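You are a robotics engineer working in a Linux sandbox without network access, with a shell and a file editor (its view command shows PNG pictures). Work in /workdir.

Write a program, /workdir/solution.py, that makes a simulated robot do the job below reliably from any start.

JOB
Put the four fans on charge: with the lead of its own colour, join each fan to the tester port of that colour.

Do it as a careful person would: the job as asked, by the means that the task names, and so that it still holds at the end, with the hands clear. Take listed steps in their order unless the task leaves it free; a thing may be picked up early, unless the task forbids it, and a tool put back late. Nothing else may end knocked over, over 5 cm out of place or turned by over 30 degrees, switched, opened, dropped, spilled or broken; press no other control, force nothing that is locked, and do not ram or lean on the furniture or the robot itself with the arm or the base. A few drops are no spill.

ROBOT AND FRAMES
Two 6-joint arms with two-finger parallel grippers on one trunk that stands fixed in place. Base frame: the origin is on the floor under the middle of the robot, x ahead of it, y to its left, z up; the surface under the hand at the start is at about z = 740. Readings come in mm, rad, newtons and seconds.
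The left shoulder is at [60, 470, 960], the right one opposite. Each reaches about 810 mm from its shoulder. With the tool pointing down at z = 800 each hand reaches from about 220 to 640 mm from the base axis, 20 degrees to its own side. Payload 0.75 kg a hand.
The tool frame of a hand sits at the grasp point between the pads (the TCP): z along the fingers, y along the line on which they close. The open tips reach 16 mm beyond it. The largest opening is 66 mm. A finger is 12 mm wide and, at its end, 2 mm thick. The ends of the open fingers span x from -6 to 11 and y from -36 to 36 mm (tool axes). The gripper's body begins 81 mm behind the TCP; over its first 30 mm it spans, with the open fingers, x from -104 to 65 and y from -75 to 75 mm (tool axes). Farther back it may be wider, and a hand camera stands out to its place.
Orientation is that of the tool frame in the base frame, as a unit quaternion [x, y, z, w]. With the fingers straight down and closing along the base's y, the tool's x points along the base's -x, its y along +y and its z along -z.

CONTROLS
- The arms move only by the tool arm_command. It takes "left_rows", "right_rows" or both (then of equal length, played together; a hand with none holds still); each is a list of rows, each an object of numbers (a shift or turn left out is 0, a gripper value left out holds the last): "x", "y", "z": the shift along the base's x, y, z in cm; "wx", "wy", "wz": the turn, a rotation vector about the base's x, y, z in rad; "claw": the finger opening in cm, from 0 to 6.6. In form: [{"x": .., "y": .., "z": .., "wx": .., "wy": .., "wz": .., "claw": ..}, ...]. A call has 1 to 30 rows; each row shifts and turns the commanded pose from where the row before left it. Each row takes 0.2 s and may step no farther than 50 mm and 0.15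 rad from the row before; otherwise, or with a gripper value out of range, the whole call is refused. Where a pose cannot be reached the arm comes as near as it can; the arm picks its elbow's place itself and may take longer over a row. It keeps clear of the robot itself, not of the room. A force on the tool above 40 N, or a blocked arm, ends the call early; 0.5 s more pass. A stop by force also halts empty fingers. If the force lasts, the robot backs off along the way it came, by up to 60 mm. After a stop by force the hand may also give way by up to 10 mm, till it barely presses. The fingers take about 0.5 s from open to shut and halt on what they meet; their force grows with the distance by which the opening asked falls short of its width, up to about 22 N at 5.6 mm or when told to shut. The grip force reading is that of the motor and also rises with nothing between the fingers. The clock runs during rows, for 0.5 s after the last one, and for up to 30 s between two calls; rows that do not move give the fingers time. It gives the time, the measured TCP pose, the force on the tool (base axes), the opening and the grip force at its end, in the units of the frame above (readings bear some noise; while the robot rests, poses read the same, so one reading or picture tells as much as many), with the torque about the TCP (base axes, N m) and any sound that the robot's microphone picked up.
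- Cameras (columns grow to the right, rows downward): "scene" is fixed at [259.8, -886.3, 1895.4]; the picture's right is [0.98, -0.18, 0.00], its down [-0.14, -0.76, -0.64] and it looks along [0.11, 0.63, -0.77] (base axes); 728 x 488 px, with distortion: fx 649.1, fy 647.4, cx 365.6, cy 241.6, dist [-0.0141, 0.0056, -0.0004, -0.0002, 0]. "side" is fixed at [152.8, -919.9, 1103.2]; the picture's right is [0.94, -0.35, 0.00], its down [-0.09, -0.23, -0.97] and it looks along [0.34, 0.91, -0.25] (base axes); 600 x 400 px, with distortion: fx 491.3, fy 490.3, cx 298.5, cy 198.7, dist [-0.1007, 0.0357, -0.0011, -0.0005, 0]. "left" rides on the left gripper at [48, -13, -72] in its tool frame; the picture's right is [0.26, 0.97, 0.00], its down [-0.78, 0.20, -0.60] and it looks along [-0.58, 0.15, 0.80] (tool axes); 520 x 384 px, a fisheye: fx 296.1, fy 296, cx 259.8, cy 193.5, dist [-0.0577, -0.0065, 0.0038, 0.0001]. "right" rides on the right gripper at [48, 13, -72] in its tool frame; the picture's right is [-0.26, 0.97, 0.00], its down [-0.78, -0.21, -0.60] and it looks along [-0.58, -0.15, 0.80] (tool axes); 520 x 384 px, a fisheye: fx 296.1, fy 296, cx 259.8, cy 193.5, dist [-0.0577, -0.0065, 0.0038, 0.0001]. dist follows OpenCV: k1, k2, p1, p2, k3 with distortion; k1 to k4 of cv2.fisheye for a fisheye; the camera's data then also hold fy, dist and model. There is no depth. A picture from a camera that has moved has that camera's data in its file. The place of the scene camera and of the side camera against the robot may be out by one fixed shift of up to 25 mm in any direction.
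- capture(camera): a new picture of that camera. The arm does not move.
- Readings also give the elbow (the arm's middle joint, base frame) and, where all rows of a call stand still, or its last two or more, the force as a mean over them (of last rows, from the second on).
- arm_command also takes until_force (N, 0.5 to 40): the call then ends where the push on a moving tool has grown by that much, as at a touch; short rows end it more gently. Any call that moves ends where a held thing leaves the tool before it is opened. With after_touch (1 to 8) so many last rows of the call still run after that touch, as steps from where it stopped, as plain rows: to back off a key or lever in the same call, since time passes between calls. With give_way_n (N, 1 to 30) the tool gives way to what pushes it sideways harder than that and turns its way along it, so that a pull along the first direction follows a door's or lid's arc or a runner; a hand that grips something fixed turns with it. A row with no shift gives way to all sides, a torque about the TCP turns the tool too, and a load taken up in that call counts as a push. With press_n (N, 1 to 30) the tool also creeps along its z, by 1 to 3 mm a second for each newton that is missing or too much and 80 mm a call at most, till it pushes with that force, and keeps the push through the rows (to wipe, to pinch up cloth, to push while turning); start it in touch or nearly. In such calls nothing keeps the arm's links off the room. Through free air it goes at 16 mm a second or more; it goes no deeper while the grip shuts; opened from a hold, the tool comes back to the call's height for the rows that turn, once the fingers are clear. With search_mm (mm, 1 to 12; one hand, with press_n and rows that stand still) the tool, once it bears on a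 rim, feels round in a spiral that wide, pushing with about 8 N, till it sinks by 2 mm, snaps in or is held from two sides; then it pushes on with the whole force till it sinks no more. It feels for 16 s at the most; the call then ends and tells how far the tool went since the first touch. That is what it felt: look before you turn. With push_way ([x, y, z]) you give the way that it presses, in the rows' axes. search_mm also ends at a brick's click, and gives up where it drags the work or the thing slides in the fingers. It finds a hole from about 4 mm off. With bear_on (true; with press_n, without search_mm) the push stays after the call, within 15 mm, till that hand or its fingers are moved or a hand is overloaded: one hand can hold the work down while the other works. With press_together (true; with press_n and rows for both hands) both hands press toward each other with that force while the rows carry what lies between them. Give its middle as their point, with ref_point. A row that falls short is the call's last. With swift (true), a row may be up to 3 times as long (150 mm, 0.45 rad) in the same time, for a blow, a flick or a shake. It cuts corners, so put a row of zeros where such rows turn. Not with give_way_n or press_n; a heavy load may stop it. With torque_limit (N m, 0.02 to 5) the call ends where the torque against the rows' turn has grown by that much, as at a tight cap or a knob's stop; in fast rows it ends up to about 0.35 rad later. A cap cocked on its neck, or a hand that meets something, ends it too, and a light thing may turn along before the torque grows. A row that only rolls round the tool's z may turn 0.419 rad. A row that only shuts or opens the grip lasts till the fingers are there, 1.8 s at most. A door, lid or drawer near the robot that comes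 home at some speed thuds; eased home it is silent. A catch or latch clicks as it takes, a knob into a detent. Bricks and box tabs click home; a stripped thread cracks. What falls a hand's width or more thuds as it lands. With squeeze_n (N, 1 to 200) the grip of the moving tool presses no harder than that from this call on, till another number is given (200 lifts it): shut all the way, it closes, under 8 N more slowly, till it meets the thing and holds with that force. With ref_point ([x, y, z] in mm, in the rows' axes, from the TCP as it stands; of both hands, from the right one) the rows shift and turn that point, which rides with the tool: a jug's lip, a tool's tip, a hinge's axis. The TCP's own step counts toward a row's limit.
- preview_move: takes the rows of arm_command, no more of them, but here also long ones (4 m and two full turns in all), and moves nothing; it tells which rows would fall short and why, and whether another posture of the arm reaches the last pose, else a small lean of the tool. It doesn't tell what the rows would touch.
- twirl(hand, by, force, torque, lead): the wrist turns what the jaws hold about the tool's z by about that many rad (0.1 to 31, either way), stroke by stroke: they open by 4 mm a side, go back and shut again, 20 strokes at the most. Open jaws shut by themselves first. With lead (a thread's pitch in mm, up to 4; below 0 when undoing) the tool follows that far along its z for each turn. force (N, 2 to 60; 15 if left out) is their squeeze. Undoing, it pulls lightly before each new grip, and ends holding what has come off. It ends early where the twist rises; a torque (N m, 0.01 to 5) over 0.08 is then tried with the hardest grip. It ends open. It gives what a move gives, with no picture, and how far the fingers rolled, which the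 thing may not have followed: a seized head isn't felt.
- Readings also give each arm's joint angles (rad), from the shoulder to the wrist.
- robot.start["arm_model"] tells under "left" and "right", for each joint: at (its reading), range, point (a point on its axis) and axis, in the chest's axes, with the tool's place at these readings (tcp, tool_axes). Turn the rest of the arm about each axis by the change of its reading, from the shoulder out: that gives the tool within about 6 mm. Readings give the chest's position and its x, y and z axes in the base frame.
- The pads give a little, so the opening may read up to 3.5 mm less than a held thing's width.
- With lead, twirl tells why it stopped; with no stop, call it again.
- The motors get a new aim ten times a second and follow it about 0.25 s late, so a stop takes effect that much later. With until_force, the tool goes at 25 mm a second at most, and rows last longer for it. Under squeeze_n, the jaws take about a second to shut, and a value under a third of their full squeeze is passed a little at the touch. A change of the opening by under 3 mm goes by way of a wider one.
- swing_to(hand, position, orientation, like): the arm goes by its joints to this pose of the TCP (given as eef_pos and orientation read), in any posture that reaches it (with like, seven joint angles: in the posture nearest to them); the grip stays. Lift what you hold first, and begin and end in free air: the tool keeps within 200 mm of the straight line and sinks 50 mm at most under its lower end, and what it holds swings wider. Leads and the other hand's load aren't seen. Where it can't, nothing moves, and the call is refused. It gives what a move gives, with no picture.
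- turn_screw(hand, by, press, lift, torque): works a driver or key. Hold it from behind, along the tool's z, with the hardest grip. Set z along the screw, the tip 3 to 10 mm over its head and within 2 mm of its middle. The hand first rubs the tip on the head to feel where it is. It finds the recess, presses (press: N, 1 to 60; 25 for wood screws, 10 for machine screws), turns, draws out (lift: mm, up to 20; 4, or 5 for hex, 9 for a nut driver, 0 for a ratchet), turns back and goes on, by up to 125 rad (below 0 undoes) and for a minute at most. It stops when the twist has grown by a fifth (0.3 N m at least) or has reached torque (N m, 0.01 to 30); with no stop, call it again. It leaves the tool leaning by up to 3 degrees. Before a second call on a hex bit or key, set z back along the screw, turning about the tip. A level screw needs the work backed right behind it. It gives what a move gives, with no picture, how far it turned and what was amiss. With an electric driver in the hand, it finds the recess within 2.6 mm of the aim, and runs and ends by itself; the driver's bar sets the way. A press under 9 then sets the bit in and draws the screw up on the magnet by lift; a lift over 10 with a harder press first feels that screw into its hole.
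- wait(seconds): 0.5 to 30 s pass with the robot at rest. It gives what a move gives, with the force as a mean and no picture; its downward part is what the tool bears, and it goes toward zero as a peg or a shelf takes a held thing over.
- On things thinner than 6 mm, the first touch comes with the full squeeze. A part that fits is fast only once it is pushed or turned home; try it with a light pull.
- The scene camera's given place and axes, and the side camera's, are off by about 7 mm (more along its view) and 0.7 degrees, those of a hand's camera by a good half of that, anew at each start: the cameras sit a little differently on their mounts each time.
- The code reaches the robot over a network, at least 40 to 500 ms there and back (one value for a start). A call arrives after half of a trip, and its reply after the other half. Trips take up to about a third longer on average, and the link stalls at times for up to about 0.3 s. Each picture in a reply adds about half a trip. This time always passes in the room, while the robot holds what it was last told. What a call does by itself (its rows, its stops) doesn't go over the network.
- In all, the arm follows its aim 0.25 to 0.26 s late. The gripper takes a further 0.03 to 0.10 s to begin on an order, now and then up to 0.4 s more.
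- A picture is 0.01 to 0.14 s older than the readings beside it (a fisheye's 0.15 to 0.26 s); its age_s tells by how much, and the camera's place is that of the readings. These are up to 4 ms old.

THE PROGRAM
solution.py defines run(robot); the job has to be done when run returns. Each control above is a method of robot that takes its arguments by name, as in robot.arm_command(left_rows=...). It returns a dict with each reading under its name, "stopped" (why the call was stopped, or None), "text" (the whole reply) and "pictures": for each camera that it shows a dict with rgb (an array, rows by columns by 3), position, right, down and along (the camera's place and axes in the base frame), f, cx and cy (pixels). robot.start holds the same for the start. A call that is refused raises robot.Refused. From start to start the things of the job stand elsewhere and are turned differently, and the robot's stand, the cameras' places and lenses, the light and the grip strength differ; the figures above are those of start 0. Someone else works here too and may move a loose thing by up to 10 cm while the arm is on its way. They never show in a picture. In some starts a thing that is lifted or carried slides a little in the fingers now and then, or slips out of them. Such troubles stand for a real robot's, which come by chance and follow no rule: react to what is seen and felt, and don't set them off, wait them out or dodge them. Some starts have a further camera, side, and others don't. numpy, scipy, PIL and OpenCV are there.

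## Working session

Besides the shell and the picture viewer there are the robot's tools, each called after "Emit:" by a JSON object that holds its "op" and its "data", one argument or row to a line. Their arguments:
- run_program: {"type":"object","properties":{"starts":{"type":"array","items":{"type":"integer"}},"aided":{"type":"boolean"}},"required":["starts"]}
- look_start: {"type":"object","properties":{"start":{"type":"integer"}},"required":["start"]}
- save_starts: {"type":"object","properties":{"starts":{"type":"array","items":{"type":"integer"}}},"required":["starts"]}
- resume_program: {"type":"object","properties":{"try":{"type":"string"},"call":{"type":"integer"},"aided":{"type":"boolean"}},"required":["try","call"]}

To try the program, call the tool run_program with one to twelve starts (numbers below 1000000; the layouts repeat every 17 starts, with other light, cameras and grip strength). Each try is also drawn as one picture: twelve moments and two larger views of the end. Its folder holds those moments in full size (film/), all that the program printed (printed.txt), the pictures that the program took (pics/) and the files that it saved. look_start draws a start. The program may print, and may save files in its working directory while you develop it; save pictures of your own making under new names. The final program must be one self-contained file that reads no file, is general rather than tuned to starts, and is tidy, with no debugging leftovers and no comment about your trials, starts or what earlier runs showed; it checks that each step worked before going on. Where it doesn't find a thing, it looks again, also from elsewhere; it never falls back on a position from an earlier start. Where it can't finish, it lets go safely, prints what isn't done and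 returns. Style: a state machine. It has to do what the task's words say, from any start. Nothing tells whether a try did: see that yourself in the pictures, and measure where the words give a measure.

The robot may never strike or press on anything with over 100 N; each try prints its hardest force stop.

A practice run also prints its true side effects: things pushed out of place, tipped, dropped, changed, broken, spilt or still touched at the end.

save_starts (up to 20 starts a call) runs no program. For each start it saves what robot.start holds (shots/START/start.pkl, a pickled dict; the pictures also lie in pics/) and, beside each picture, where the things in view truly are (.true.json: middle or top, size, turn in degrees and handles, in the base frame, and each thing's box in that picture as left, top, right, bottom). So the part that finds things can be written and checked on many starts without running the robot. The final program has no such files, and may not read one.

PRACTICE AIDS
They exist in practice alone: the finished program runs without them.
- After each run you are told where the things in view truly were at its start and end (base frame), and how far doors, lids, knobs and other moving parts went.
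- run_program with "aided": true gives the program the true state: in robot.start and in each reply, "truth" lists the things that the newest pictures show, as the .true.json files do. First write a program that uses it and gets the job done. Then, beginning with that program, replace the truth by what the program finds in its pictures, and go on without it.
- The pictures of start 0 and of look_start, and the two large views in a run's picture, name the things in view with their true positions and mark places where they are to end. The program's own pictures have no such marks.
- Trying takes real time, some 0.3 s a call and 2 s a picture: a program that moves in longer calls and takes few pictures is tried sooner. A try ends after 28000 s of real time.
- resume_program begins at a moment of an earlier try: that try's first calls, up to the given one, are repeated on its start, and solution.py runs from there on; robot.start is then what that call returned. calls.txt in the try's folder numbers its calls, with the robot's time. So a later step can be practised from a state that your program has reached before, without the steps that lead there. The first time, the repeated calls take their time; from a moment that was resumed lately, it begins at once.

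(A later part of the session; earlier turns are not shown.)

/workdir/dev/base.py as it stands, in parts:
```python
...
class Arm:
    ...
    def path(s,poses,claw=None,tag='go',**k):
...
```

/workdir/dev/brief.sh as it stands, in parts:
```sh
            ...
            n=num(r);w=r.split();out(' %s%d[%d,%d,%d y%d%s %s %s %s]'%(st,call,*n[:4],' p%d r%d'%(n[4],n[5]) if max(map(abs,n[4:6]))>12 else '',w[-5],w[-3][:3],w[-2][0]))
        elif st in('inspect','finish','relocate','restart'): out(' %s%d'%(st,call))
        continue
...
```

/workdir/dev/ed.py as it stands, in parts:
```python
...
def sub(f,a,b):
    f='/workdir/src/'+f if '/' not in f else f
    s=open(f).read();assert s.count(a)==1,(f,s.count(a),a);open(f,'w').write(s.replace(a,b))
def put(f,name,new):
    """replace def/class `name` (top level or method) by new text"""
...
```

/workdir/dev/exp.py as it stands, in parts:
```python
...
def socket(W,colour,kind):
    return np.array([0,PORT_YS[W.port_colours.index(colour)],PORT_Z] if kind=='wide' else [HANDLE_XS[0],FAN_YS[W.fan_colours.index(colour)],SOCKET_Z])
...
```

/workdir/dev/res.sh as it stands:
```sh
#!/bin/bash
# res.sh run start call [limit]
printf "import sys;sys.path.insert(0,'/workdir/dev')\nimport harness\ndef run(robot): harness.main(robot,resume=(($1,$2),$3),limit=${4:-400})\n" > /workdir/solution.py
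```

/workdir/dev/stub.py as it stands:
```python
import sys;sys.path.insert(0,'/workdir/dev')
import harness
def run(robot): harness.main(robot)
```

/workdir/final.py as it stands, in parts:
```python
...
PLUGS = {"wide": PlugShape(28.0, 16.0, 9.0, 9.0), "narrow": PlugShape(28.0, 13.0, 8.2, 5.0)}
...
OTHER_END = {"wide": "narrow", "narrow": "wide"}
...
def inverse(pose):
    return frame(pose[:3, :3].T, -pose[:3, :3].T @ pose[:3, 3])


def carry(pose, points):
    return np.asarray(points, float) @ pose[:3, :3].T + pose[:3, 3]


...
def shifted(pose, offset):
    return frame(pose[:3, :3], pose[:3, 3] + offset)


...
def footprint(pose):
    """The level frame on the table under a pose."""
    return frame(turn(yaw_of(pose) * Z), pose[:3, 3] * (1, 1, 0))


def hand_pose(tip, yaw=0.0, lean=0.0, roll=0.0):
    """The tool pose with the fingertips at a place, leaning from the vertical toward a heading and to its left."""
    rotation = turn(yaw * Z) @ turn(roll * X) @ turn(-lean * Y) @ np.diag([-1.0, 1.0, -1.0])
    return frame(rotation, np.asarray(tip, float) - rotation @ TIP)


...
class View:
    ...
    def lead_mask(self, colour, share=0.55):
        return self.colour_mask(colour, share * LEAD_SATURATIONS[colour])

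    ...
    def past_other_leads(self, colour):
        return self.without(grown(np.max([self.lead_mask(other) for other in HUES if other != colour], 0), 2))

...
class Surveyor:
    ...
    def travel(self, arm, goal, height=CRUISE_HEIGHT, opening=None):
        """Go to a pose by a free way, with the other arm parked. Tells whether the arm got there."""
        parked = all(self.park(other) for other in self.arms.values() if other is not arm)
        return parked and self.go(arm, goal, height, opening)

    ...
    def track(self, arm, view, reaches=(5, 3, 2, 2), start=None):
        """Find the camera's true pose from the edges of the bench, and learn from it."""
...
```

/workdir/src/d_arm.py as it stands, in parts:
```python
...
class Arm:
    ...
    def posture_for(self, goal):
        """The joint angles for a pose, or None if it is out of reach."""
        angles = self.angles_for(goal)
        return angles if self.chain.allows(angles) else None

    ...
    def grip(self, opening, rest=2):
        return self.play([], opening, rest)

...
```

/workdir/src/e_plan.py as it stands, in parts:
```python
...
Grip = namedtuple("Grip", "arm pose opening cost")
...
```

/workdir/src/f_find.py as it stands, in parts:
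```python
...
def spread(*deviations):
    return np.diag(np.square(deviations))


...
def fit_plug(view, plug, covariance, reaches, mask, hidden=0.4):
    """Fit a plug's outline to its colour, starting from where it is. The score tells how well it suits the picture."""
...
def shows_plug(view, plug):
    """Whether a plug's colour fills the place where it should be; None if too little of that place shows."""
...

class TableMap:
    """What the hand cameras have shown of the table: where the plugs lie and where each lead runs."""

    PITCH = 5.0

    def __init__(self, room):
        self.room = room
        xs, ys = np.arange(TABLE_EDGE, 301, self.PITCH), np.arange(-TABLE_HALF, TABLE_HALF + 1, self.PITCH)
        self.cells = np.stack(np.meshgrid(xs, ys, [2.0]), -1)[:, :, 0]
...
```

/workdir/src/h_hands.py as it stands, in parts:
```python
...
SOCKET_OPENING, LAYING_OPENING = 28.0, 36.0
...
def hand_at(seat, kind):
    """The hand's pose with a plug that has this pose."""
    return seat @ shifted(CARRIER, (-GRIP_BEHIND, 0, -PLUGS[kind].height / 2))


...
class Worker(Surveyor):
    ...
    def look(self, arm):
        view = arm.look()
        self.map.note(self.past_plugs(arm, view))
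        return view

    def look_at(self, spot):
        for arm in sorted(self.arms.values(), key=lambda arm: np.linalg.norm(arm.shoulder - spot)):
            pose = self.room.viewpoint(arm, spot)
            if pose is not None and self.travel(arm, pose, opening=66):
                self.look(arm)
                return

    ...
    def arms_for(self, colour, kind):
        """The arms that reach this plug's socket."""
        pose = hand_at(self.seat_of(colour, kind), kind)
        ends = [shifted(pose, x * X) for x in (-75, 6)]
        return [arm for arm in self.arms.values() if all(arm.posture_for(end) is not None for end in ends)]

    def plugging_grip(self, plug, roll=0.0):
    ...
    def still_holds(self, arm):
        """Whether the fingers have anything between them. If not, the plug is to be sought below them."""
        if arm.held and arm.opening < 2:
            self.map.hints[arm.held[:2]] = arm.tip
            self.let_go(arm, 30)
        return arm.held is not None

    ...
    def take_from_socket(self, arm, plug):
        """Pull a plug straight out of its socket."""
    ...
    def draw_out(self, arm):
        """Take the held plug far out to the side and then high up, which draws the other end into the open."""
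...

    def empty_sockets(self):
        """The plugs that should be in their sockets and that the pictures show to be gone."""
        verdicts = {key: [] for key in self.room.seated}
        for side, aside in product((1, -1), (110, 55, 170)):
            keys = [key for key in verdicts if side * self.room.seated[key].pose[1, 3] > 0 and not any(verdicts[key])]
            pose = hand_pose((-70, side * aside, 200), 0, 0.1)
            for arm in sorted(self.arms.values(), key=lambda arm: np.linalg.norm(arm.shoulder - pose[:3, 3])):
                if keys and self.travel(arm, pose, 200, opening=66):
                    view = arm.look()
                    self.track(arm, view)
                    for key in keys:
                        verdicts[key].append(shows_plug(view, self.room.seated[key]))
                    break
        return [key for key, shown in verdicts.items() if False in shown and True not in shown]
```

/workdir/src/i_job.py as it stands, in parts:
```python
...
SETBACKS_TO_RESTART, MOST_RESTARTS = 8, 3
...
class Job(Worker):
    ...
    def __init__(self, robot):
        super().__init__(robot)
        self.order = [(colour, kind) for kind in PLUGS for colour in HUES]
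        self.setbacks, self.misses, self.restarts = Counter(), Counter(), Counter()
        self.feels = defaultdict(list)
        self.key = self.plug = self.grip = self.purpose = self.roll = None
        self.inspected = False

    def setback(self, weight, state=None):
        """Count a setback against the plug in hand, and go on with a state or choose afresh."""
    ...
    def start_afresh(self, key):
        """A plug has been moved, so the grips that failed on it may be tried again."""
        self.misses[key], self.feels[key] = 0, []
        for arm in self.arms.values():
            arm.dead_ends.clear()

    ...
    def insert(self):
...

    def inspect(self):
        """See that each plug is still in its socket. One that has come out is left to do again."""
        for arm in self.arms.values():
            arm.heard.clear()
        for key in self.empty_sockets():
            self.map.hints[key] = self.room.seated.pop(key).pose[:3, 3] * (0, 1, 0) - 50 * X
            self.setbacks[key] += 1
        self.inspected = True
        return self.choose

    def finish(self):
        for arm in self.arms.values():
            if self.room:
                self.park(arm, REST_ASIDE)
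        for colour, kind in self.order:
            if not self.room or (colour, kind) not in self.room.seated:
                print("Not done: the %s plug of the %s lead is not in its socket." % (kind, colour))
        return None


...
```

View /workdir/v/m.png

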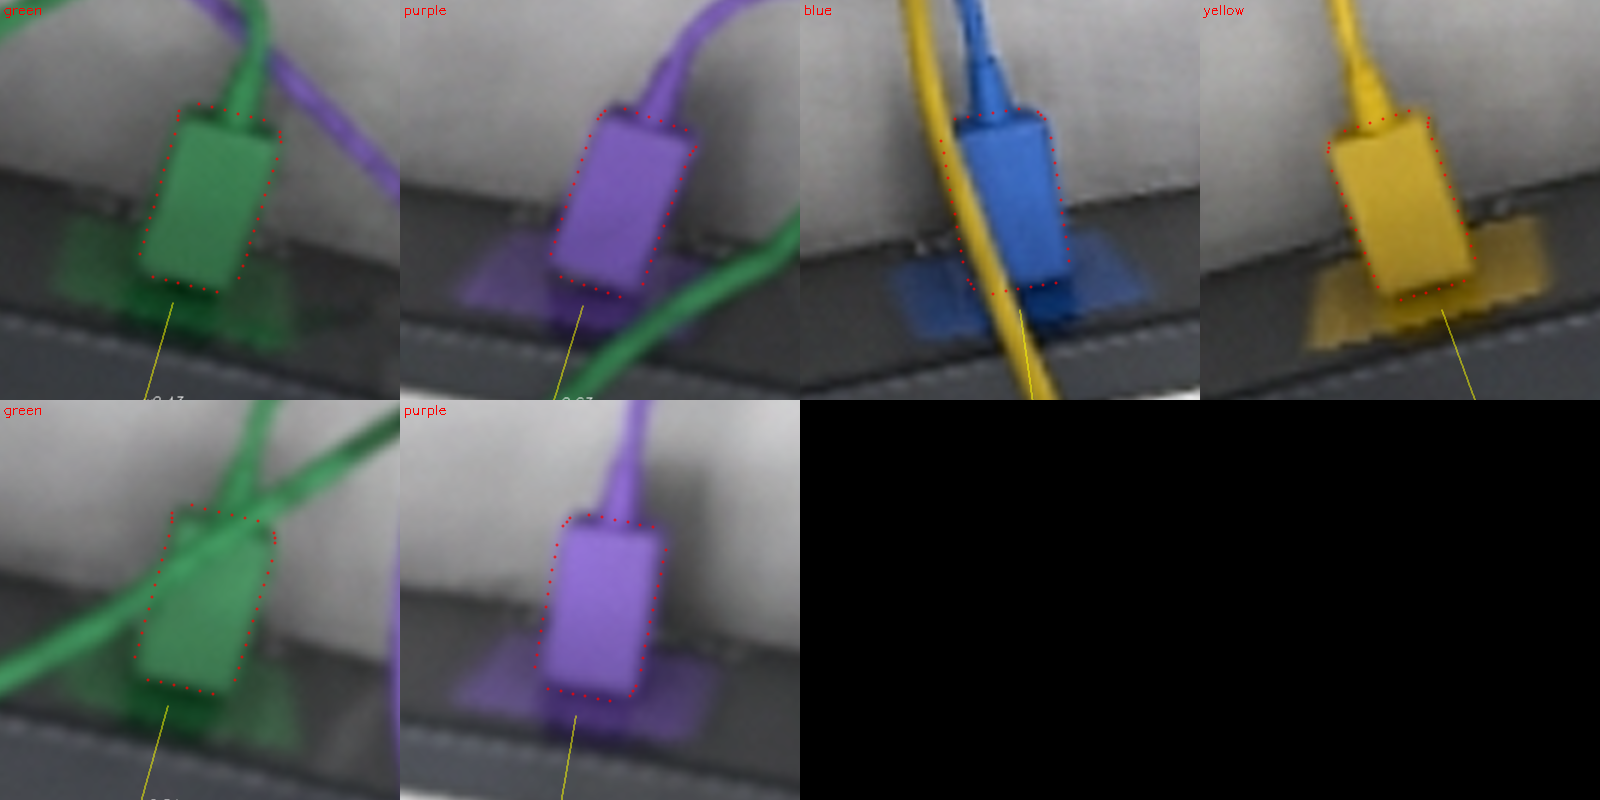

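```bash
cd /workdir && python3 - <<'E'
import sys;sys.path.insert(0,'dev')
from ed import sub,put
sub('f_find.py','''class TableMap:''','''def sits_askew(view, plug):
    """Whether the tail of a plug in a port has been pulled aside, which levers its shell out."""
    view = view.past_other_leads(plug.colour)
    seen = fit_plug(view, plug, spread(1.5, 2, 0.3, 0.02, 0.03, 0.12), (4, 3), view.lead_mask(plug.colour))
    tail = carry(inverse(plug.pose) @ seen.pose, -PLUGS[plug.kind].length / 2 * X)
    return seen.score > 0.4 and abs(tail[1]) > 3.3


class TableMap:''')
put('h_hands.py','empty_sockets','''
    def faulty_sockets(self):
        """The plugs that the pictures show to be gone from their sockets, and those that they show askew."""
        seated = self.room.seated
        verdicts, askew = {key: [] for key in seated}, []
        for side, aside in product((1, -1), (110, 55, 170)):
            keys = [key for key in seated if side * seated[key].pose[1, 3] > 0 and not any(verdicts[key])]
            pose = hand_pose((-70, side * aside, 200), 0, 0.1)
            for arm in self.arms_by_nearness(pose[:3, 3]):
                if keys and self.travel(arm, pose, 200, opening=66):
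                    view = arm.look()
                    tracked = self.track(arm, view)
                    for key in keys:
                        verdicts[key].append(shows_plug(view, seated[key]))
                        if tracked and verdicts[key][-1] and key[1] == "wide" and sits_askew(view, seated[key]):
                            askew.append(key)
                    break
        return [key for key, shown in verdicts.items() if False in shown and True not in shown], askew
''')
sub('h_hands.py','''    def look_at(self, spot):
        for arm in sorted(self.arms.values(), key=lambda arm: np.linalg.norm(arm.shoulder - spot)):
''','''    def arms_by_nearness(self, place):
        return sorted(self.arms.values(), key=lambda arm: np.linalg.norm(arm.shoulder - place))

    def look_at(self, spot):
        for arm in self.arms_by_nearness(spot):
''')
sub('h_hands.py','''        """The arms that reach this plug's socket."""
''','''        """The arms that reach this plug's socket, the nearer one first."""
''')
sub('h_hands.py','''        return [arm for arm in self.arms.values() if all(arm.posture_for(end) is not None for end in ends)]
''','''        return [arm for arm in self.arms_by_nearness(pose[:3, 3])
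                if all(arm.posture_for(end) is not None for end in ends)]
''')
put('i_job.py','restart','''
    def unplug(self, key):
        """Take a plug out of its socket and make it the one in hand. Tells whether that worked."""
        plug = self.room.seated[key]
        arm = next(iter(self.arms_for(*key)), None)
        if not (arm and self.take_from_socket(arm, plug)):
            return False
        self.key, self.inspected = key, False
        self.plug = plug._replace(pose=shifted(footprint(plug.pose), (-80, arm.sign * 200, 0)))
        self.grip = Grip(arm, hand_at(shifted(self.plug.pose, 5 * Z), plug.kind), LAYING_OPENING, 0)
        return True

    def restart(self):
        """A plug that cannot be had is drawn into the open by the other end of its lead, which then goes back in."""
        stuck = self.key
        self.restarts[stuck] += 1
        if not self.unplug((stuck[0], OTHER_END[stuck[1]])):
            return self.choose
        self.start_afresh(stuck)
        self.setbacks[stuck] = 0
        self.draw_out(self.grip.arm)
        return self.deliver if self.still_holds(self.grip.arm) else self.setback(0.5)
''')
put('i_job.py','inspect','''
    def inspect(self):
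        """See that each plug still sits in its socket. One that has come out or sits askew is done again."""
        for arm in self.arms.values():
            arm.heard.clear()
        gone, askew = self.faulty_sockets()
        for key in gone:
            self.map.hints[key] = self.room.seated.pop(key).pose[:3, 3] * (0, 1, 0) - 50 * X
            self.setbacks[key] += 1
        self.inspected = True
        self.askew = [key for key in askew if self.restarts[key] < MOST_RESTARTS]
        return self.straighten if self.askew else self.choose

    def straighten(self):
        key = self.askew[0]
        self.restarts[key] += 1
        self.inspected = False
        return self.deliver if self.unplug(key) else self.choose
''')
sub('i_job.py','''        self.inspected = False

    def setback''','''        self.inspected, self.askew = False, []

    def setback''')
sub('i_job.py','self.key, self.inspected = key, False','self.key = key')
E
sed -i "s/elif st in('inspect','finish','relocate','restart')/elif st in('inspect','finish','relocate','restart','straighten')/" dev/brief.sh
python3 dev/build.py; bash dev/res.sh 42 79 864
```

```text
lines 2142 long []
```

Emit:
{"op": "resume_program", "data": {
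  "try": "042_start79",
  "call": 864
}}

```text
start 79: the program ran to its end; ended at 1871 s after 126 calls; force stops 0; side effects: none; picture: runs/052_start79/film.png
truly, at the start (base frame, mm): purple lead middle [402.0, 539.0, 742.0]; purple wide plug middle [522.0, 521.0, 744.0], turned -110.0 degrees; purple narrow plug middle [505.0, 476.0, 744.0], turned -110.0 degrees; green lead middle [279.0, 266.0, 742.0]; green wide plug middle [400.0, 281.0, 744.0], turned -94.0 degrees; green narrow plug middle [395.0, 234.0, 744.0], turned -94.0 degrees; yellow lead middle [284.0, -131.0, 742.0]; yellow wide plug middle [390.0, -71.0, 744.0], turned -72.0 degrees; yellow narrow plug middle [404.0, -117.0, 744.0], turned -72.0 degrees; blue lead middle [448.0, -269.0, 742.0]; blue wide plug middle [557.0, -217.0, 744.0], turned -76.0 degrees; blue narrow plug middle [568.0, -264.0, 744.0], turned -76.0 degrees; hand fan middle [555.0, -59.0, 898.0], turned -90.0 degrees; hand fan middle [555.0, 259.0, 898.0], turned -90.0 degrees; hand fan middle [555.0, 47.0, 898.0], turned -90.0 degrees; hand fan middle [555.0, 153.0, 898.0], turned -90.0 degrees
truly, at the end (base frame, mm): purple lead middle [434.0, 245.0, 783.0]; purple wide plug middle [448.0, 142.0, 771.0], turned -90.0 degrees; purple narrow plug middle [511.0, 258.0, 870.0], turned -88.0 degrees; green lead middle [395.0, 208.0, 793.0]; green wide plug middle [447.0, 226.0, 771.0], turned -91.0 degrees; green narrow plug middle [511.0, 153.0, 871.0], turned -90.0 degrees; yellow lead middle [413.0, 48.0, 780.0]; yellow wide plug middle [447.0, -25.0, 771.0], turned -90.0 degrees; yellow narrow plug middle [511.0, 47.0, 870.0], turned -90.0 degrees; blue lead middle [396.0, -36.0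, 789.0]; blue wide plug middle [447.0, 58.0, 771.0], turned -90.0 degrees; blue narrow plug middle [511.0, -60.0, 869.0], turned -89.0 degrees; hand fan middle [555.0, 259.0, 898.0], turned -90.0 degrees
seated 8 t=1871 sb=8.4
```

```bash
cd /workdir && cp old/final_v1.py solution.py; d=$(ls -d runs/* | tail -1); bash dev/brief.sh $(basename $d) | cut -c1-500; sed -n '/== straighten/,/== choose/p' $d/out.txt | cut -c1-140 | head -30
```

```text
#### 052_start79
pick864[-111,398,8 y90 p1 r-36 s0.89 del l] g12.1@-38 IN
898 gn(0.0) A898[gn -202,452,3 y91]. pick901[-202,451,3 y91 s1.00 del l] g12.0 IN inspect936 shows:pwT shows:gwT shows:ywT shows:bwT straighten944 g15.2 !957:pop unplug IN inspect978 shows:gwT shows:pwT shows:ywT shows:bwT finish986
END seated 8 calls 990 t 1870.7 {('blue', 'wide'): 0.5, ('yellow', 'narrow'): 1, ('blue', 'narrow'): 0, ('purple', 'narrow'): 6.9, ('green', 'narrow'): 0}
== straighten call 944 t=1810 ('green', 'narrow') sb 0.0 
  track 950 True 104 114 [ 0.04 -0.01 -0.03]
  grasp True w 15.2 hand roll 0
   !call 957 stopped None heard pop 
  unplug True [-71.7   43.02  25.31]
== deliver call 957 t=1831 ('purple', 'wide') sb 0.0 
== insert call 959 t=1833 ('purple', 'wide') sb 0.0 
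  track 960 True 57 62 [ 0.14 -0.01 -0.04]
  held 960 True [ 4.7 -0.   4.4] ypr[-0.3 -1.3  0.2] s0.93 w 15.2
  track 964 True 50 53 [ 0.2   0.1  -0.08]
  held 964 True [5.  0.  4.3] ypr[-0.3 -1.4  0. ] s0.86 w 15.2
    creep [-6.4 -0.7 -0.2] F [-3.6  3.4  2.4] w 15.2
    creep [-1.9 -0.4 -0.1] F [-3.2  2.9  2.2] w 15.2
    creep [ 1.5 -1.2 -0.2] F [-5.4  4.9  3.6] w 15.2
    push [ 3.5 -0.4 -0.2] F [-7.8  5.   3.3] w 15.2
    push [ 4.8 -0.  -0.2] F [-11.9   4.3   1.6] w 15.2
    push [ 6.3 -0.1 -0.3] F [-15.3   5.2   4.2] w 15.2
   !call 971 stopped None heard snap 
    push [10.2  0.2 -0.1] F [-13.    2.9  -0.4] w 15.2
  push_home True held ('purple', 'wide')
== choose call 978 t=1854 ('purple', 'wide') sb 0.0 
```

```bash
cd /workdir && cp -r src old/src_v9 && cp dev/stub.py solution.py
```

```text
(no output)
```

Emit:
{"op": "run_program", "data": {
  "starts": [137,139,142,143,147,136,138,140,141,144]
}}

```text
start 137: the program ran to its end; ended at 574 s after 466 calls; force stops 0; side effects: none; picture: runs/053_start137/film.png
truly, at the start (base frame, mm): purple lead middle [278.0, 438.0, 742.0]; purple wide plug middle [398.0, 459.0, 744.0], turned -92.0 degrees; purple narrow plug middle [395.0, 411.0, 744.0], turned -92.0 degrees; green lead middle [601.0, 107.0, 743.0]; green wide plug middle [608.0, 231.0, 744.0], turned -47.0 degrees; green narrow plug middle [632.0, 193.0, 744.0], turned -52.0 degrees; yellow lead middle [266.0, -92.0, 741.0]; yellow wide plug middle [387.0, -107.0, 744.0], turned -109.0 degrees; yellow narrow plug middle [370.0, -152.0, 744.0], turned -109.0 degrees; blue lead middle [455.0, -390.0, 742.0]; blue wide plug middle [551.0, -314.0, 744.0], turned -63.0 degrees; blue narrow plug middle [571.0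, -357.0, 744.0], turned -63.0 degrees; hand fan middle [555.0, 103.0, 898.0], turned -90.0 degrees; hand fan middle [555.0, -109.0, 898.0], turned -90.0 degrees; hand fan middle [555.0, 209.0, 898.0], turned -90.0 degrees; hand fan middle [555.0, -3.0, 898.0], turned -90.0 degrees
truly, at the end (base frame, mm): purple lead middle [398.0, 190.0, 782.0]; purple wide plug middle [447.0, 92.0, 771.0], turned -90.0 degrees; purple narrow plug middle [512.0, 209.0, 871.0], turned 90.0 degrees; green lead middle [405.0, 156.0, 793.0]; green wide plug middle [447.0, 175.0, 771.0], turned -90.0 degrees; green narrow plug middle [511.0, 103.0, 870.0], turned 89.0 degrees; yellow lead middle [392.0, -19.0, 786.0]; yellow wide plug middle [448.0, -75.0, 771.0], turned -90.0 degrees; yellow narrow plug middle [512.0, -3.0, 870.0], turned -90.0 degrees; blue lead middle [382.0, -82.0, 791.0]; blue wide plug middle [447.0, 8.0, 770.0], turned -90.0 degrees; blue narrow plug middle [512.0, -109.0, 870.0], turned -90.0 degrees; hand fan middle [555.0, 209.0, 898.0], turned -90.0 degrees
seated 8 t=574 sb=3.0

start 139: the program ran to its end; ended at 913 s after 680 calls; force stops 0; side effects: none; picture: runs/053_start139/film.png
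truly, at the start (base frame, mm): purple lead middle [402.0, 535.0, 742.0]; purple wide plug middle [516.0, 491.0, 744.0], turned -122.0 degrees; purple narrow plug middle [489.0, 451.0, 744.0], turned -122.0 degrees; green lead middle [565.0, 321.0, 743.0]; green wide plug middle [631.0, 259.0, 744.0], turned -114.0 degrees; yellow lead middle [382.0, -181.0, 742.0]; yellow wide plug middle [502.0, -198.0, 744.0], turned -103.0 degrees; yellow narrow plug middle [493.0, -212.0, 744.0], turned -102.0 degrees; blue lead middle [454.0, -292.0, 742.0]; blue wide plug middle [564.0, -344.0, 744.0], turned -125.0 degrees; blue narrow plug middle [535.0, -381.0, 744.0], turned -128.0 degrees; hand fan middle [555.0, -109.0, 898.0], turned -90.0 degrees; hand fan middle [555.0, -3.0, 898.0], turned -90.0 degrees; hand fan middle [555.0, 209.0, 898.0], turned -90.0 degrees; hand fan middle [555.0, 103.0, 898.0], turned -90.0 degrees
truly, at the end (base frame, mm): purple lead middle [403.0, 190.0, 778.0]; purple wide plug middle [447.0, 92.0, 771.0], turned -90.0 degrees; purple narrow plug middle [512.0, 208.0, 870.0], turned 93.0 degrees; green lead middle [395.0, 133.0, 816.0]; green wide plug middle [447.0, 175.0, 771.0], turned 90.0 degrees; green narrow plug middle [511.0, 103.0, 871.0], turned -90.0 degrees; yellow lead middle [382.0, -7.0, 806.0]; yellow wide plug middle [447.0, -75.0, 771.0], turned -90.0 degrees; yellow narrow plug middle [511.0, -3.0, 871.0], turned -90.0 degrees; blue lead middle [386.0, -88.0, 790.0]; blue wide plug middle [448.0, 8.0, 771.0], turned -90.0 degrees; blue narrow plug middle [512.0, -109.0, 871.0], turned -90.0 degrees; hand fan middle [556.0, 209.0, 898.0], turned -90.0 degrees
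seated 8 t=913 sb=5.7

start 142: the program ran to its end; ended at 1157 s after 813 calls; force stops 3, the hardest at 68 N; side effects: none; picture: runs/053_start142/film.png
truly, at the start (base frame, mm): purple lead middle [404.0, 399.0, 742.0]; purple wide plug middle [511.0, 414.0, 744.0], turned -72.0 degrees; purple narrow plug middle [525.0, 368.0, 744.0], turned -72.0 degrees; green lead middle [296.0, 319.0, 742.0]; green wide plug middle [407.0, 370.0, 744.0], turned -77.0 degrees; green narrow plug middle [417.0, 323.0, 744.0], turned -77.0 degrees; yellow lead middle [272.0, -277.0, 742.0]; yellow wide plug middle [370.0, -205.0, 744.0], turned -64.0 degrees; yellow narrow plug middle [389.0, -249.0, 744.0], turned -65.0 degrees; blue lead middle [334.0, -341.0, 742.0]; blue wide plug middle [453.0, -317.0, 744.0], turned -90.0 degrees; blue narrow plug middle [452.0, -365.0, 744.0], turned -90.0 degrees; hand fan middle [455.0, -109.0, 898.0], turned -90.0 degrees; hand fan middle [455.0, -3.0, 898.0], turned -90.0 degrees; hand fan middle [455.0, 209.0, 898.0], turned -90.0 degrees; hand fan middle [455.0, 103.0, 898.0], turned -90.0 degrees
truly, at the end (base frame, mm): purple lead middle [320.0, 192.0, 796.0]; purple wide plug middle [347.0, 92.0, 771.0], turned -90.0 degrees; purple narrow plug middle [411.0, 209.0, 870.0], turned 90.0 degrees; green lead middle [290.0, 154.0, 831.0]; green wide plug middle [346.0, 176.0, 771.0], turned -92.0 degrees; green narrow plug middle [411.0, 103.0, 870.0], turned -90.0 degrees; yellow lead middle [281.0, -8.0, 807.0]; yellow wide plug middle [347.0, -75.0, 771.0], turned -90.0 degrees; yellow narrow plug middle [412.0, -3.0, 871.0], turned -90.0 degrees; blue lead middle [285.0, -87.0, 791.0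]; blue wide plug middle [348.0, 8.0, 771.0], turned -90.0 degrees; blue narrow plug middle [412.0, -109.0, 871.0], turned -90.0 degrees; hand fan middle [455.0, 209.0, 898.0], turned -90.0 degrees
seated 8 t=1157 sb=5.0

start 143: the program ran to its end; ended at 1485 s after 907 calls; force stops 1, the hardest at 44 N; side effects: none; picture: runs/053_start143/film.png
truly, at the start (base frame, mm): purple lead middle [338.0, 607.0, 742.0]; purple wide plug middle [450.0, 560.0, 744.0], turned -124.0 degrees; purple narrow plug middle [422.0, 521.0, 744.0], turned -124.0 degrees; green lead middle [419.0, 478.0, 742.0]; green wide plug middle [540.0, 504.0, 744.0], turned -94.0 degrees; green narrow plug middle [535.0, 456.0, 744.0], turned -94.0 degrees; yellow lead middle [279.0, -175.0, 743.0]; yellow wide plug middle [371.0, -95.0, 744.0], turned -60.0 degrees; yellow narrow plug middle [394.0, -137.0, 745.0], turned -60.0 degrees; blue lead middle [417.0, -150.0, 742.0]; blue wide plug middle [538.0, -137.0, 744.0], turned -95.0 degrees; blue narrow plug middle [533.0, -185.0, 744.0], turned -95.0 degrees; hand fan middle [505.0, -9.0, 898.0], turned -90.0 degrees; hand fan middle [505.0, 97.0, 898.0], turned -90.0 degrees; hand fan middle [505.0, 309.0, 898.0], turned -90.0 degrees; hand fan middle [505.0, 203.0, 898.0], turned -90.0 degrees
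truly, at the end (base frame, mm): purple lead middle [417.0, 276.0, 820.0]; purple wide plug middle [397.0, 192.0, 771.0], turned -90.0 degrees; purple narrow plug middle [461.0, 309.0, 871.0], turned 91.0 degrees; green lead middle [362.0, 223.0, 798.0]; green wide plug middle [397.0, 275.0, 771.0], turned -90.0 degrees; green narrow plug middle [460.0, 206.0, 870.0], turned -97.0 degrees; yellow lead middle [358.0, 107.0, 794.0]; yellow wide plug middle [397.0, 25.0, 771.0], turned -90.0 degrees; yellow narrow plug middle [462.0, 97.0, 870.0], turned -90.0 degrees; blue lead middle [376.0, 81.0, 804.0]; blue wide plug middle [397.0, 108.0, 771.0], turned -90.0 degrees; blue narrow plug middle [462.0, -9.0, 871.0], turned 90.0 degrees; hand fan middle [505.0, 309.0, 898.0], turned -90.0 degrees; hand fan middle [505.0, 203.0, 898.0], turned -91.0 degrees
seated 8 t=1485 sb=8.6

start 147: the program ran to its end; ended at 673 s after 472 calls; force stops 0; side effects: none; picture: runs/053_start147/film.png
truly, at the start (base frame, mm): purple lead middle [402.0, 539.0, 742.0]; purple wide plug middle [522.0, 521.0, 744.0], turned -110.0 degrees; purple narrow plug middle [505.0, 476.0, 744.0], turned -110.0 degrees; green lead middle [279.0, 266.0, 742.0]; green wide plug middle [400.0, 281.0, 744.0], turned -94.0 degrees; green narrow plug middle [395.0, 234.0, 744.0], turned -94.0 degrees; yellow lead middle [284.0, -131.0, 742.0]; yellow wide plug middle [390.0, -71.0, 744.0], turned -72.0 degrees; yellow narrow plug middle [404.0, -117.0, 744.0], turned -72.0 degrees; blue lead middle [448.0, -269.0, 742.0]; blue wide plug middle [557.0, -217.0, 744.0], turned -76.0 degrees; blue narrow plug middle [568.0, -264.0, 744.0], turned -76.0 degrees; hand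 fan middle [555.0, 259.0, 898.0], turned -90.0 degrees; hand fan middle [555.0, 153.0, 898.0], turned -90.0 degrees; hand fan middle [555.0, -59.0, 898.0], turned -90.0 degrees; hand fan middle [555.0, 47.0, 898.0], turned -90.0 degrees
truly, at the end (base frame, mm): purple lead middle [395.0, 243.0, 796.0]; purple wide plug middle [447.0, 142.0, 771.0], turned -90.0 degrees; purple narrow plug middle [512.0, 259.0, 871.0], turned 90.0 degrees; green lead middle [397.0, 159.0, 803.0]; green wide plug middle [447.0, 225.0, 771.0], turned -90.0 degrees; green narrow plug middle [512.0, 153.0, 871.0], turned 90.0 degrees; yellow lead middle [399.0, 26.0, 786.0]; yellow wide plug middle [447.0, -25.0, 771.0], turned -90.0 degrees; yellow narrow plug middle [512.0, 47.0, 871.0], turned -90.0 degrees; blue lead middle [386.0, -38.0, 788.0]; blue wide plug middle [447.0, 58.0, 771.0], turned -89.0 degrees; blue narrow plug middle [512.0, -59.0, 871.0], turned -90.0 degrees; hand fan middle [555.0, 259.0, 898.0], turned -90.0 degrees
seated 8 t=673 sb=1.5

start 136: the program ran to its end; ended at 466 s after 394 calls; force stops 0; side effects: none; picture: runs/053_start136/film.png
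truly, at the start (base frame, mm): purple lead middle [317.0, 387.0, 742.0]; purple wide plug middle [434.0, 418.0, 744.0], turned -86.0 degrees; purple narrow plug middle [436.0, 370.0, 744.0], turned -86.0 degrees; green lead middle [428.0, 239.0, 742.0]; green wide plug middle [514.0, 325.0, 744.0], turned -56.0 degrees; green narrow plug middle [540.0, 285.0, 744.0], turned -56.0 degrees; yellow lead middle [291.0, -244.0, 742.0]; yellow wide plug middle [370.0, -151.0, 744.0], turned -52.0 degrees; yellow narrow plug middle [399.0, -190.0, 744.0], turned -52.0 degrees; blue lead middle [512.0, -359.0, 742.0]; blue wide plug middle [629.0, -393.0, 744.0], turned -118.0 degrees; blue narrow plug middle [606.0, -435.0, 744.0], turned -118.0 degrees; hand fan middle [555.0, 159.0, 898.0], turned -90.0 degrees; hand fan middle [555.0, 53.0, 898.0], turned -90.0 degrees; hand fan middle [555.0, -159.0, 898.0], turned -90.0 degrees; hand fan middle [555.0, -53.0, 898.0], turned -90.0 degrees
truly, at the end (base frame, mm): purple lead middle [414.0, 133.0, 785.0]; purple wide plug middle [448.0, 42.0, 771.0], turned -90.0 degrees; purple narrow plug middle [511.0, 159.0, 870.0], turned -90.0 degrees; green lead middle [417.0, 102.0, 787.0]; green wide plug middle [447.0, 125.0, 771.0], turned -90.0 degrees; green narrow plug middle [511.0, 53.0, 871.0], turned -90.0 degrees; yellow lead middle [390.0, -74.0, 787.0]; yellow wide plug middle [448.0, -125.0, 771.0], turned -90.0 degrees; yellow narrow plug middle [511.0, -53.0, 870.0], turned -91.0 degrees; blue lead middle [383.0, -134.0, 790.0]; blue wide plug middle [447.0, -42.0, 771.0], turned -90.0 degrees; blue narrow plug middle [511.0, -159.0, 870.0], turned -90.0 degrees
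seated 8 t=466 sb=0.5

start 138: the program ran to its end; ended at 787 s after 508 calls; force stops 0; side effects: none; picture: runs/053_start138/film.png
truly, at the start (base frame, mm): purple lead middle [334.0, 394.0, 742.0]; purple wide plug middle [415.0, 485.0, 744.0], turned -53.0 degrees; purple narrow plug middle [443.0, 446.0, 744.0], turned -53.0 degrees; green lead middle [535.0, 348.0, 742.0]; green wide plug middle [634.0, 294.0, 744.0], turned -115.0 degrees; green narrow plug middle [612.0, 251.0, 744.0], turned -115.0 degrees; yellow lead middle [315.0, -213.0, 742.0]; yellow wide plug middle [424.0, -159.0, 744.0], turned -75.0 degrees; yellow narrow plug middle [435.0, -206.0, 744.0], turned -75.0 degrees; blue lead middle [477.0, -435.0, 742.0]; blue wide plug middle [554.0, -341.0, 744.0], turned -51.0 degrees; blue narrow plug middle [583.0, -379.0, 744.0], turned -51.0 degrees; hand fan middle [555.0, 209.0, 898.0], turned -90.0 degrees; hand fan middle [555.0, -109.0, 898.0], turned -90.0 degrees; hand fan middle [555.0, 103.0, 898.0], turned -90.0 degrees; hand fan middle [555.0, -3.0, 898.0], turned -90.0 degrees
truly, at the end (base frame, mm): purple lead middle [422.0, 195.0, 784.0]; purple wide plug middle [447.0, 93.0, 771.0], turned -93.0 degrees; purple narrow plug middle [511.0, 209.0, 871.0], turned -90.0 degrees; green lead middle [395.0, 105.0, 796.0]; green wide plug middle [447.0, 175.0, 771.0], turned -90.0 degrees; green narrow plug middle [511.0, 103.0, 870.0], turned -89.0 degrees; yellow lead middle [384.0, -4.0, 803.0]; yellow wide plug middle [448.0, -75.0, 771.0], turned -90.0 degrees; yellow narrow plug middle [512.0, -3.0, 870.0], turned -90.0 degrees; blue lead middle [387.0, -89.0, 787.0]; blue wide plug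 middle [447.0, 8.0, 771.0], turned -90.0 degrees; blue narrow plug middle [511.0, -109.0, 870.0], turned -90.0 degrees; hand fan middle [555.0, 209.0, 898.0], turned -90.0 degrees
seated 8 t=787 sb=3.2

start 140: the program ran to its end; ended at 732 s after 494 calls; force stops 0; side effects: none; picture: runs/053_start140/film.png
truly, at the start (base frame, mm): purple lead middle [488.0, 443.0, 742.0]; purple wide plug middle [605.0, 474.0, 744.0], turned -86.0 degrees; purple narrow plug middle [607.0, 426.0, 744.0], turned -86.0 degrees; green lead middle [497.0, 330.0, 742.0]; green wide plug middle [612.0, 371.0, 744.0], turned -82.0 degrees; green narrow plug middle [618.0, 323.0, 744.0], turned -82.0 degrees; yellow lead middle [323.0, -176.0, 742.0]; yellow wide plug middle [438.0, -215.0, 744.0], turned -120.0 degrees; yellow narrow plug middle [413.0, -256.0, 744.0], turned -120.0 degrees; blue lead middle [373.0, -394.0, 742.0]; blue wide plug middle [470.0, -321.0, 744.0], turned -64.0 degrees; blue narrow plug middle [490.0, -365.0, 744.0], turned -64.0 degrees; hand fan middle [555.0, -109.0, 898.0], turned -90.0 degrees; hand fan middle [555.0, -3.0, 898.0], turned -90.0 degrees; hand fan middle [555.0, 103.0, 898.0], turned -90.0 degrees; hand fan middle [555.0, 209.0, 898.0], turned -90.0 degrees
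truly, at the end (base frame, mm): purple lead middle [404.0, 187.0, 778.0]; purple wide plug middle [447.0, 92.0, 771.0], turned -90.0 degrees; purple narrow plug middle [511.0, 209.0, 871.0], turned 91.0 degrees; green lead middle [432.0, 159.0, 790.0]; green wide plug middle [447.0, 175.0, 771.0], turned -90.0 degrees; green narrow plug middle [511.0, 104.0, 871.0], turned -90.0 degrees; yellow lead middle [380.0, -8.0, 808.0]; yellow wide plug middle [447.0, -75.0, 771.0], turned -90.0 degrees; yellow narrow plug middle [512.0, -3.0, 871.0], turned -90.0 degrees; blue lead middle [385.0, -86.0, 790.0]; blue wide plug middle [447.0, 8.0, 771.0], turned -90.0 degrees; blue narrow plug middle [512.0, -109.0, 870.0], turned -90.0 degrees; hand fan middle [555.0, 209.0, 898.0], turned -90.0 degrees
seated 8 t=732 sb=2.2

start 141: the program ran to its end; ended at 510 s after 401 calls; force stops 0; side effects: none; picture: runs/053_start141/film.png
truly, at the start (base frame, mm): purple lead middle [292.0, 326.0, 742.0]; purple wide plug middle [413.0, 336.0, 744.0], turned -96.0 degrees; purple narrow plug middle [406.0, 288.0, 744.0], turned -96.0 degrees; green lead middle [282.0, 140.0, 742.0]; green wide plug middle [400.0, 170.0, 744.0], turned -87.0 degrees; green narrow plug middle [401.0, 122.0, 744.0], turned -87.0 degrees; yellow lead middle [498.0, -244.0, 743.0]; yellow wide plug middle [621.0, -225.0, 744.0], turned -116.0 degrees; yellow narrow plug middle [599.0, -268.0, 744.0], turned -116.0 degrees; blue lead middle [436.0, -422.0, 742.0]; blue wide plug middle [537.0, -354.0, 744.0], turned -67.0 degrees; blue narrow plug middle [554.0, -398.0, 744.0], turned -67.0 degrees; hand fan middle [555.0, -159.0, 898.0], turned -90.0 degrees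; hand fan middle [555.0, -53.0, 898.0], turned -90.0 degrees; hand fan middle [555.0, 159.0, 898.0], turned -90.0 degrees; hand fan middle [555.0, 53.0, 898.0], turned -90.0 degrees
truly, at the end (base frame, mm): purple lead middle [404.0, 137.0, 792.0]; purple wide plug middle [446.0, 42.0, 771.0], turned -90.0 degrees; purple narrow plug middle [512.0, 159.0, 870.0], turned -90.0 degrees; green lead middle [404.0, 49.0, 803.0]; green wide plug middle [447.0, 125.0, 771.0], turned -89.0 degrees; green narrow plug middle [512.0, 53.0, 871.0], turned 90.0 degrees; yellow lead middle [387.0, -107.0, 832.0]; yellow wide plug middle [448.0, -125.0, 771.0], turned -90.0 degrees; yellow narrow plug middle [511.0, -53.0, 871.0], turned -90.0 degrees; blue lead middle [383.0, -125.0, 786.0]; blue wide plug middle [448.0, -42.0, 771.0], turned -90.0 degrees; blue narrow plug middle [511.0, -159.0, 871.0], turned -91.0 degrees
seated 8 t=510 sb=1.0

start 144: the program ran to its end; ended at 531 s after 368 calls; force stops 0; side effects: none; picture: runs/053_start144/film.png
truly, at the start (base frame, mm): purple lead middle [466.0, 321.0, 742.0]; purple wide plug middle [561.0, 398.0, 744.0], turned -63.0 degrees; purple narrow plug middle [582.0, 354.0, 744.0], turned -63.0 degrees; green lead middle [317.0, 244.0, 742.0]; green wide plug middle [431.0, 202.0, 744.0], turned -122.0 degrees; green narrow plug middle [405.0, 162.0, 744.0], turned -122.0 degrees; yellow lead middle [474.0, -289.0, 742.0]; yellow wide plug middle [596.0, -286.0, 744.0], turned -100.0 degrees; yellow narrow plug middle [586.0, -333.0, 744.0], turned -100.0 degrees; blue lead middle [341.0, -375.0, 742.0]; blue wide plug middle [461.0, -394.0, 744.0], turned -110.0 degrees; blue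 narrow plug middle [443.0, -439.0, 744.0], turned -110.0 degrees; hand fan middle [555.0, 159.0, 898.0], turned -90.0 degrees; hand fan middle [555.0, 53.0, 898.0], turned -90.0 degrees; hand fan middle [555.0, -159.0, 898.0], turned -90.0 degrees; hand fan middle [555.0, -53.0, 898.0], turned -90.0 degrees
truly, at the end (base frame, mm): purple lead middle [406.0, 136.0, 790.0]; purple wide plug middle [446.0, 42.0, 771.0], turned -90.0 degrees; purple narrow plug middle [511.0, 159.0, 870.0], turned -90.0 degrees; green lead middle [407.0, 45.0, 799.0]; green wide plug middle [446.0, 125.0, 771.0], turned -89.0 degrees; green narrow plug middle [511.0, 53.0, 870.0], turned 90.0 degrees; yellow lead middle [377.0, -65.0, 811.0]; yellow wide plug middle [447.0, -125.0, 771.0], turned -90.0 degrees; yellow narrow plug middle [511.0, -54.0, 871.0], turned -90.0 degrees; blue lead middle [383.0, -135.0, 793.0]; blue wide plug middle [448.0, -42.0, 771.0], turned -90.0 degrees; blue narrow plug middle [511.0, -159.0, 871.0], turned -90.0 degrees
seated 8 t=531 sb=0.0
```

```bash
cd /workdir && cp old/final_v1.py solution.py; bash dev/brief.sh 053 | awk '/^####/{print;next} {n=gsub(/pick|free/,"&")} /END/{print substr($0,1,34);next} /NOSTR|FAIL|BADH|STOP|pop|restart|straighten|free|MISS.*MISS|Error|reach/' | cut -c1-260
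```

```text
#### 053_start136
END seated 8 calls 394 t 466.2 {('
#### 053_start137
74 gw(0.0) A74[gw 148,179,2 y44]. free77[148,178,3 y43 s1.00 fre l] drag[156, 293]
158 pw(0.0) A158[pw -70,408,3 y-2]. pick161[-67,408,4 y-2 s0.83 del l] g14.9 draw_out BADHOLD179[3,4 p-14] relocate179 handy[-60,350 y-22]
END seated 8 calls 466 t 573.8 {('
#### 053_start138
104 pw(0.0) A104[pw -47,435,6 y37]. free109[-42,426,4 y30 s1.00 fre l] drag[-87, 347]
361 pn(0.5) A361[pn 57,99,59 y39]. free366[58,101,59 y35 s0.94 fre l] drag[-48, 94].
END seated 8 calls 508 t 787.2 {('
#### 053_start139
104 gw(0.5)... A113[gn 115,322,10 y-4 p30 r31].. shows:gnT free119[115,322,10 y-4 p30 r31 s0.66 fre l] drag[21, 322]
203 yw(0.0) A203[yw 39,-248,4 y-11].. free211[39,-248,4 y-13 s0.61 fre r] drag[-3, -326]
373 pn(0.0) A373[pn -37,315,5 y37]. free378[-36,313,3 y37 s0.97 fre l] drag[-74, 239].
431 gn(0.5) A431[gn 35,178,67 y-2 p16 r-38]. free434[36,175,63 y-5 p23 r94 s0.89 fre l] drag[-54, 193].
483 gn(1.5) A483[gn 2,359,4 y53].. pick489[1,359,11 y49 p25 r4 s0.69 del l] g12.0 MISS MISS MISS MISS relocate566 handy[-60,325 y68].
END seated 8 calls 680 t 912.9 {('
#### 053_start140
286 pn(0.0) A286[pn 14,297,7 y51 p-1 r102]. pick291[14,296,6 y51 p3 r102 s0.92 del l] g7.3 A304[pn 14,297,7 y51 p2 r102].. pick315[11,298,15 y57 p30 r-75 s0.63 del l] blind gFAIL0.0@-40.
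END seated 8 calls 494 t 731.9 {('
#### 053_start141
END seated 8 calls 401 t 510.3 {('
#### 053_start142
206 gn(0.0) A206[gn -44,224,4 y49]. pick209[-44,225,4 y48 s1.00 del l] g12.4 !220:STOP MISS BADHOLD240[7,1 p-16] relocate240 handy[-60,350 y68].
322 pn(0.0) A322[pn -52,302,4 y-89]. free327[-52,300,3 y-88 s0.72 fre l] drag[25, 338].
337 pn(0.5) A337[pn 10,301,7 y-97 p-2 r76] gomiss[8, -2, 3]. pick340[8,302,5 y-96 s0.74 del l] blind g13.5 A352[pn 8,302,5 y-96]. pick364[-1,296,4 y-94 s0.88 del l] gFAIL0.0@-29.
381 pn(1.7) A381[pn -6,299,4 y-100]. pick391[-7,296,3 y-99 s0.91 del l] gFAIL0.0@-28.
408 pn(2.7) A408[pn -13,301,3 y-102]. free411[-15,300,8 y-101 p3 r-23 s0.86 fre l] drag[60, 346].
421 pn(3.2) A421[pn 0,306,4 y-105]. pick424[-1,304,5 y-102 s0.74 del l] blind gFAIL0.0.
441 pn(4.2) A441[pn -14,311,7 y-85 p-1 r72].. pick447[-15,310,6 y-87 s0.68 del l] blind g13.9 A460[pn -15,310,6 y-87].. pick467[-27,308,4 y-79 s0.68 del l] !471:STOP NOSTRADDLE.
484 pn(5.4) A484[pn -27,308,4 y-93]. free487[-26,306,4 y-92 s0.73 fre l] drag[49, 347].
497 pn(5.9) A497[pn 36,316,3 y-90]. pick500[35,315,5 y-89 s0.74 del l] blind g13.5 A513[pn 35,315,5 y-89]. pick524[28,308,4 y-93 s0.79 del l] gFAIL0.0@-28.
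541 pn(7.1) A541[pn 22,312,4 y-93]. pick552[22,309,3 y-94 s0.88 del l] gFAIL0.0@-28 restart566 g15.3 !579:pop unplug draw_out IN..
614 pn(0.0) A614[pn -112,293,4 y-99]. pick617[-112,293,5 y-98 s0.76 del l] !622:STOP NOSTRADDLE.
702 pn(2.0) A702[pn -18,364,5 y28] gomiss[10, -1, 3]. pick707[-13,365,8 y31 p20 r10 s0.71 del l] g11.7 BADHOLD721[6,1 p-31] relocate721 handy[40,400 y68].
END seated 8 calls 813 t 1157.4 {(
#### 053_start143
goFAIL[-100, -60, 150]......
195 bw(0.5). A200[bw -112,-123,5 y71]. pick206[-113,-119,9 y64 p22 r-29 s0.89 rel l] g16.9 relocate217 wringFAIL handy[-110,-50 y68]
226 bw(1.0).. A232[bw -81,-69,4 y117]. pick237[-85,-68,7 y114 p6 r89 s0.92 del l] g7.9 A250[bw -85,-68,8 y114 p4 r90]. pick252[-84,-71,7 y110 p6 r90 s0.89 rel l] g7.6 relocate263 goFAIL[-186, 294, 22] wringFAIL handy[-110,0 y90]
491 yn(0.0) A491[yn -52,-132,4 y-41]. free494[-50,-133,3 y-40 s1.00 fre l] drag[-108, -228].
691 gn(0.5) A691[gn -111,268,4 y73]. pick694[-110,267,4 y73 s1.00 del l] g11.8 IN inspect724 shows:gwT shows:pwT shows:ywT shows:bwT straighten730 !738:pop gFAIL0.1 unplugFAIL inspect743 shows:gwT shows:pwF shows:pwF shows:pwF shows:ywT shows:bwT
755 pw(1.0). A758[pw -12,46,5 y-10].. shows:pwT pick764[-12,46,5 y-10 s0.88 del l] !766:STOP NOSTRADDLE
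END seated 8 calls 907 t 1485.1 {(
#### 053_start144
END seated 8 calls 368 t 530.6 {}
#### 053_start147
goFAIL[-100, -60, 150]....
END seated 8 calls 472 t 673.3 {('
```

```bash
cd /workdir && cmp solution.py old/final_v1.py; grep -n -B3 -A2 "stopped stopped" runs/053_start142/out.txt | cut -c1-220; echo; grep -n -B2 -A1 "stopped stopped" runs/053_start143/out.txt | cut -c1-220
```

```text
116-== pick call 209 t=262 ('green', 'narrow') sb 0.0 gn [-43.8 225.2   4. ] ypr[47.9  0.5  0.5] s1.00 d127 deliver left c0.4
117-  straddle gn [-42.9 226.5   3.9] ypr[48.3  0.5  0.3] s1.00 d104 tip [-45.43 224.06   1.41] rel [-3.54  0.24  1.41] F [-5.5  2.9  9.8]
118-  grasp True w 12.4 hand roll 0
119:   !call 220 stopped stopped in row 4 (left hand): the force on the tool passed its limit at 68 N (the readings are from after the stop); the commanded pose is now the measured one heard None 
120-  lifted w 13.0 [4.  0.  4.2] ypr[ 0.   0.9 -0. ]
121-== deliver call 220 t=273 ('green', 'narrow') sb 0.0 
--
247-  look 464 eye [-69. 403.  88.] gn -62,290,-92 s0.46 | pn -31,314,-77 s0.63
248-  look 466 eye [-70. 404.  89.] pn -27,307,-79 s0.68
249-== pick call 467 t=636 ('purple', 'narrow') sb 4.4 pn [-27.1 307.5   4.1] ypr[-79.1  -1.3   0.2] s0.68 d135 deliver left c1.4
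250:   !call 471 stopped stopped in row 3 (left hand): the force on the tool passed its limit at 41 N (the readings are from after the stop); the commanded pose is now the measured one heard None 
251-  straddle None tip [-30.6  311.66   8.49] rel None F [-0.5  1.3  4.3]
252-== choose call 475 t=645 ('purple', 'narrow') sb 5.4 
--
313-== approach call 614 t=875 ('purple', 'narrow') sb 0.0 pn [-112.   293.3    4.2] ypr[-99.3   0.2  -0.1] s0.76 d224
314-  look 617 eye [-105.  388.   97.] gn -33,286,63 s0.81 | pn -112,292,-98 s0.76
315-== pick call 617 t=882 ('purple', 'narrow') sb 0.0 pn [-112.2  293.     4.6] ypr[-98.4   0.6  -0.6] s0.76 d133 deliver left c0.7
316:   !call 622 stopped stopped in row 4 (left hand): the force on the tool passed its limit at 46 N (the readings are from after the stop); the commanded pose is now the measured one heard None 
317-  straddle None tip [-113.63  296.05    9.23] rel None F [-0.3 -0.8  4.6]
318-== choose call 626 t=891 ('purple', 'narrow') sb 1.0 

390-  shows 763 ('purple', 'wide') True
391-== pick call 764 t=1293 ('purple', 'wide') sb 1.0 pw [-11.9  45.7   5.1] ypr[-9.6  0.1  0. ] s0.88 d264 deliver left c2.1
392:   !call 766 stopped stopped in row 4 (left hand): the force on the tool passed its limit at 44 N (the readings are from after the stop); the commanded pose is now the measured one heard None 
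393-  straddle None tip [-13.25  44.82  26.88] rel None F [-0.7  0.1  4.3]
```

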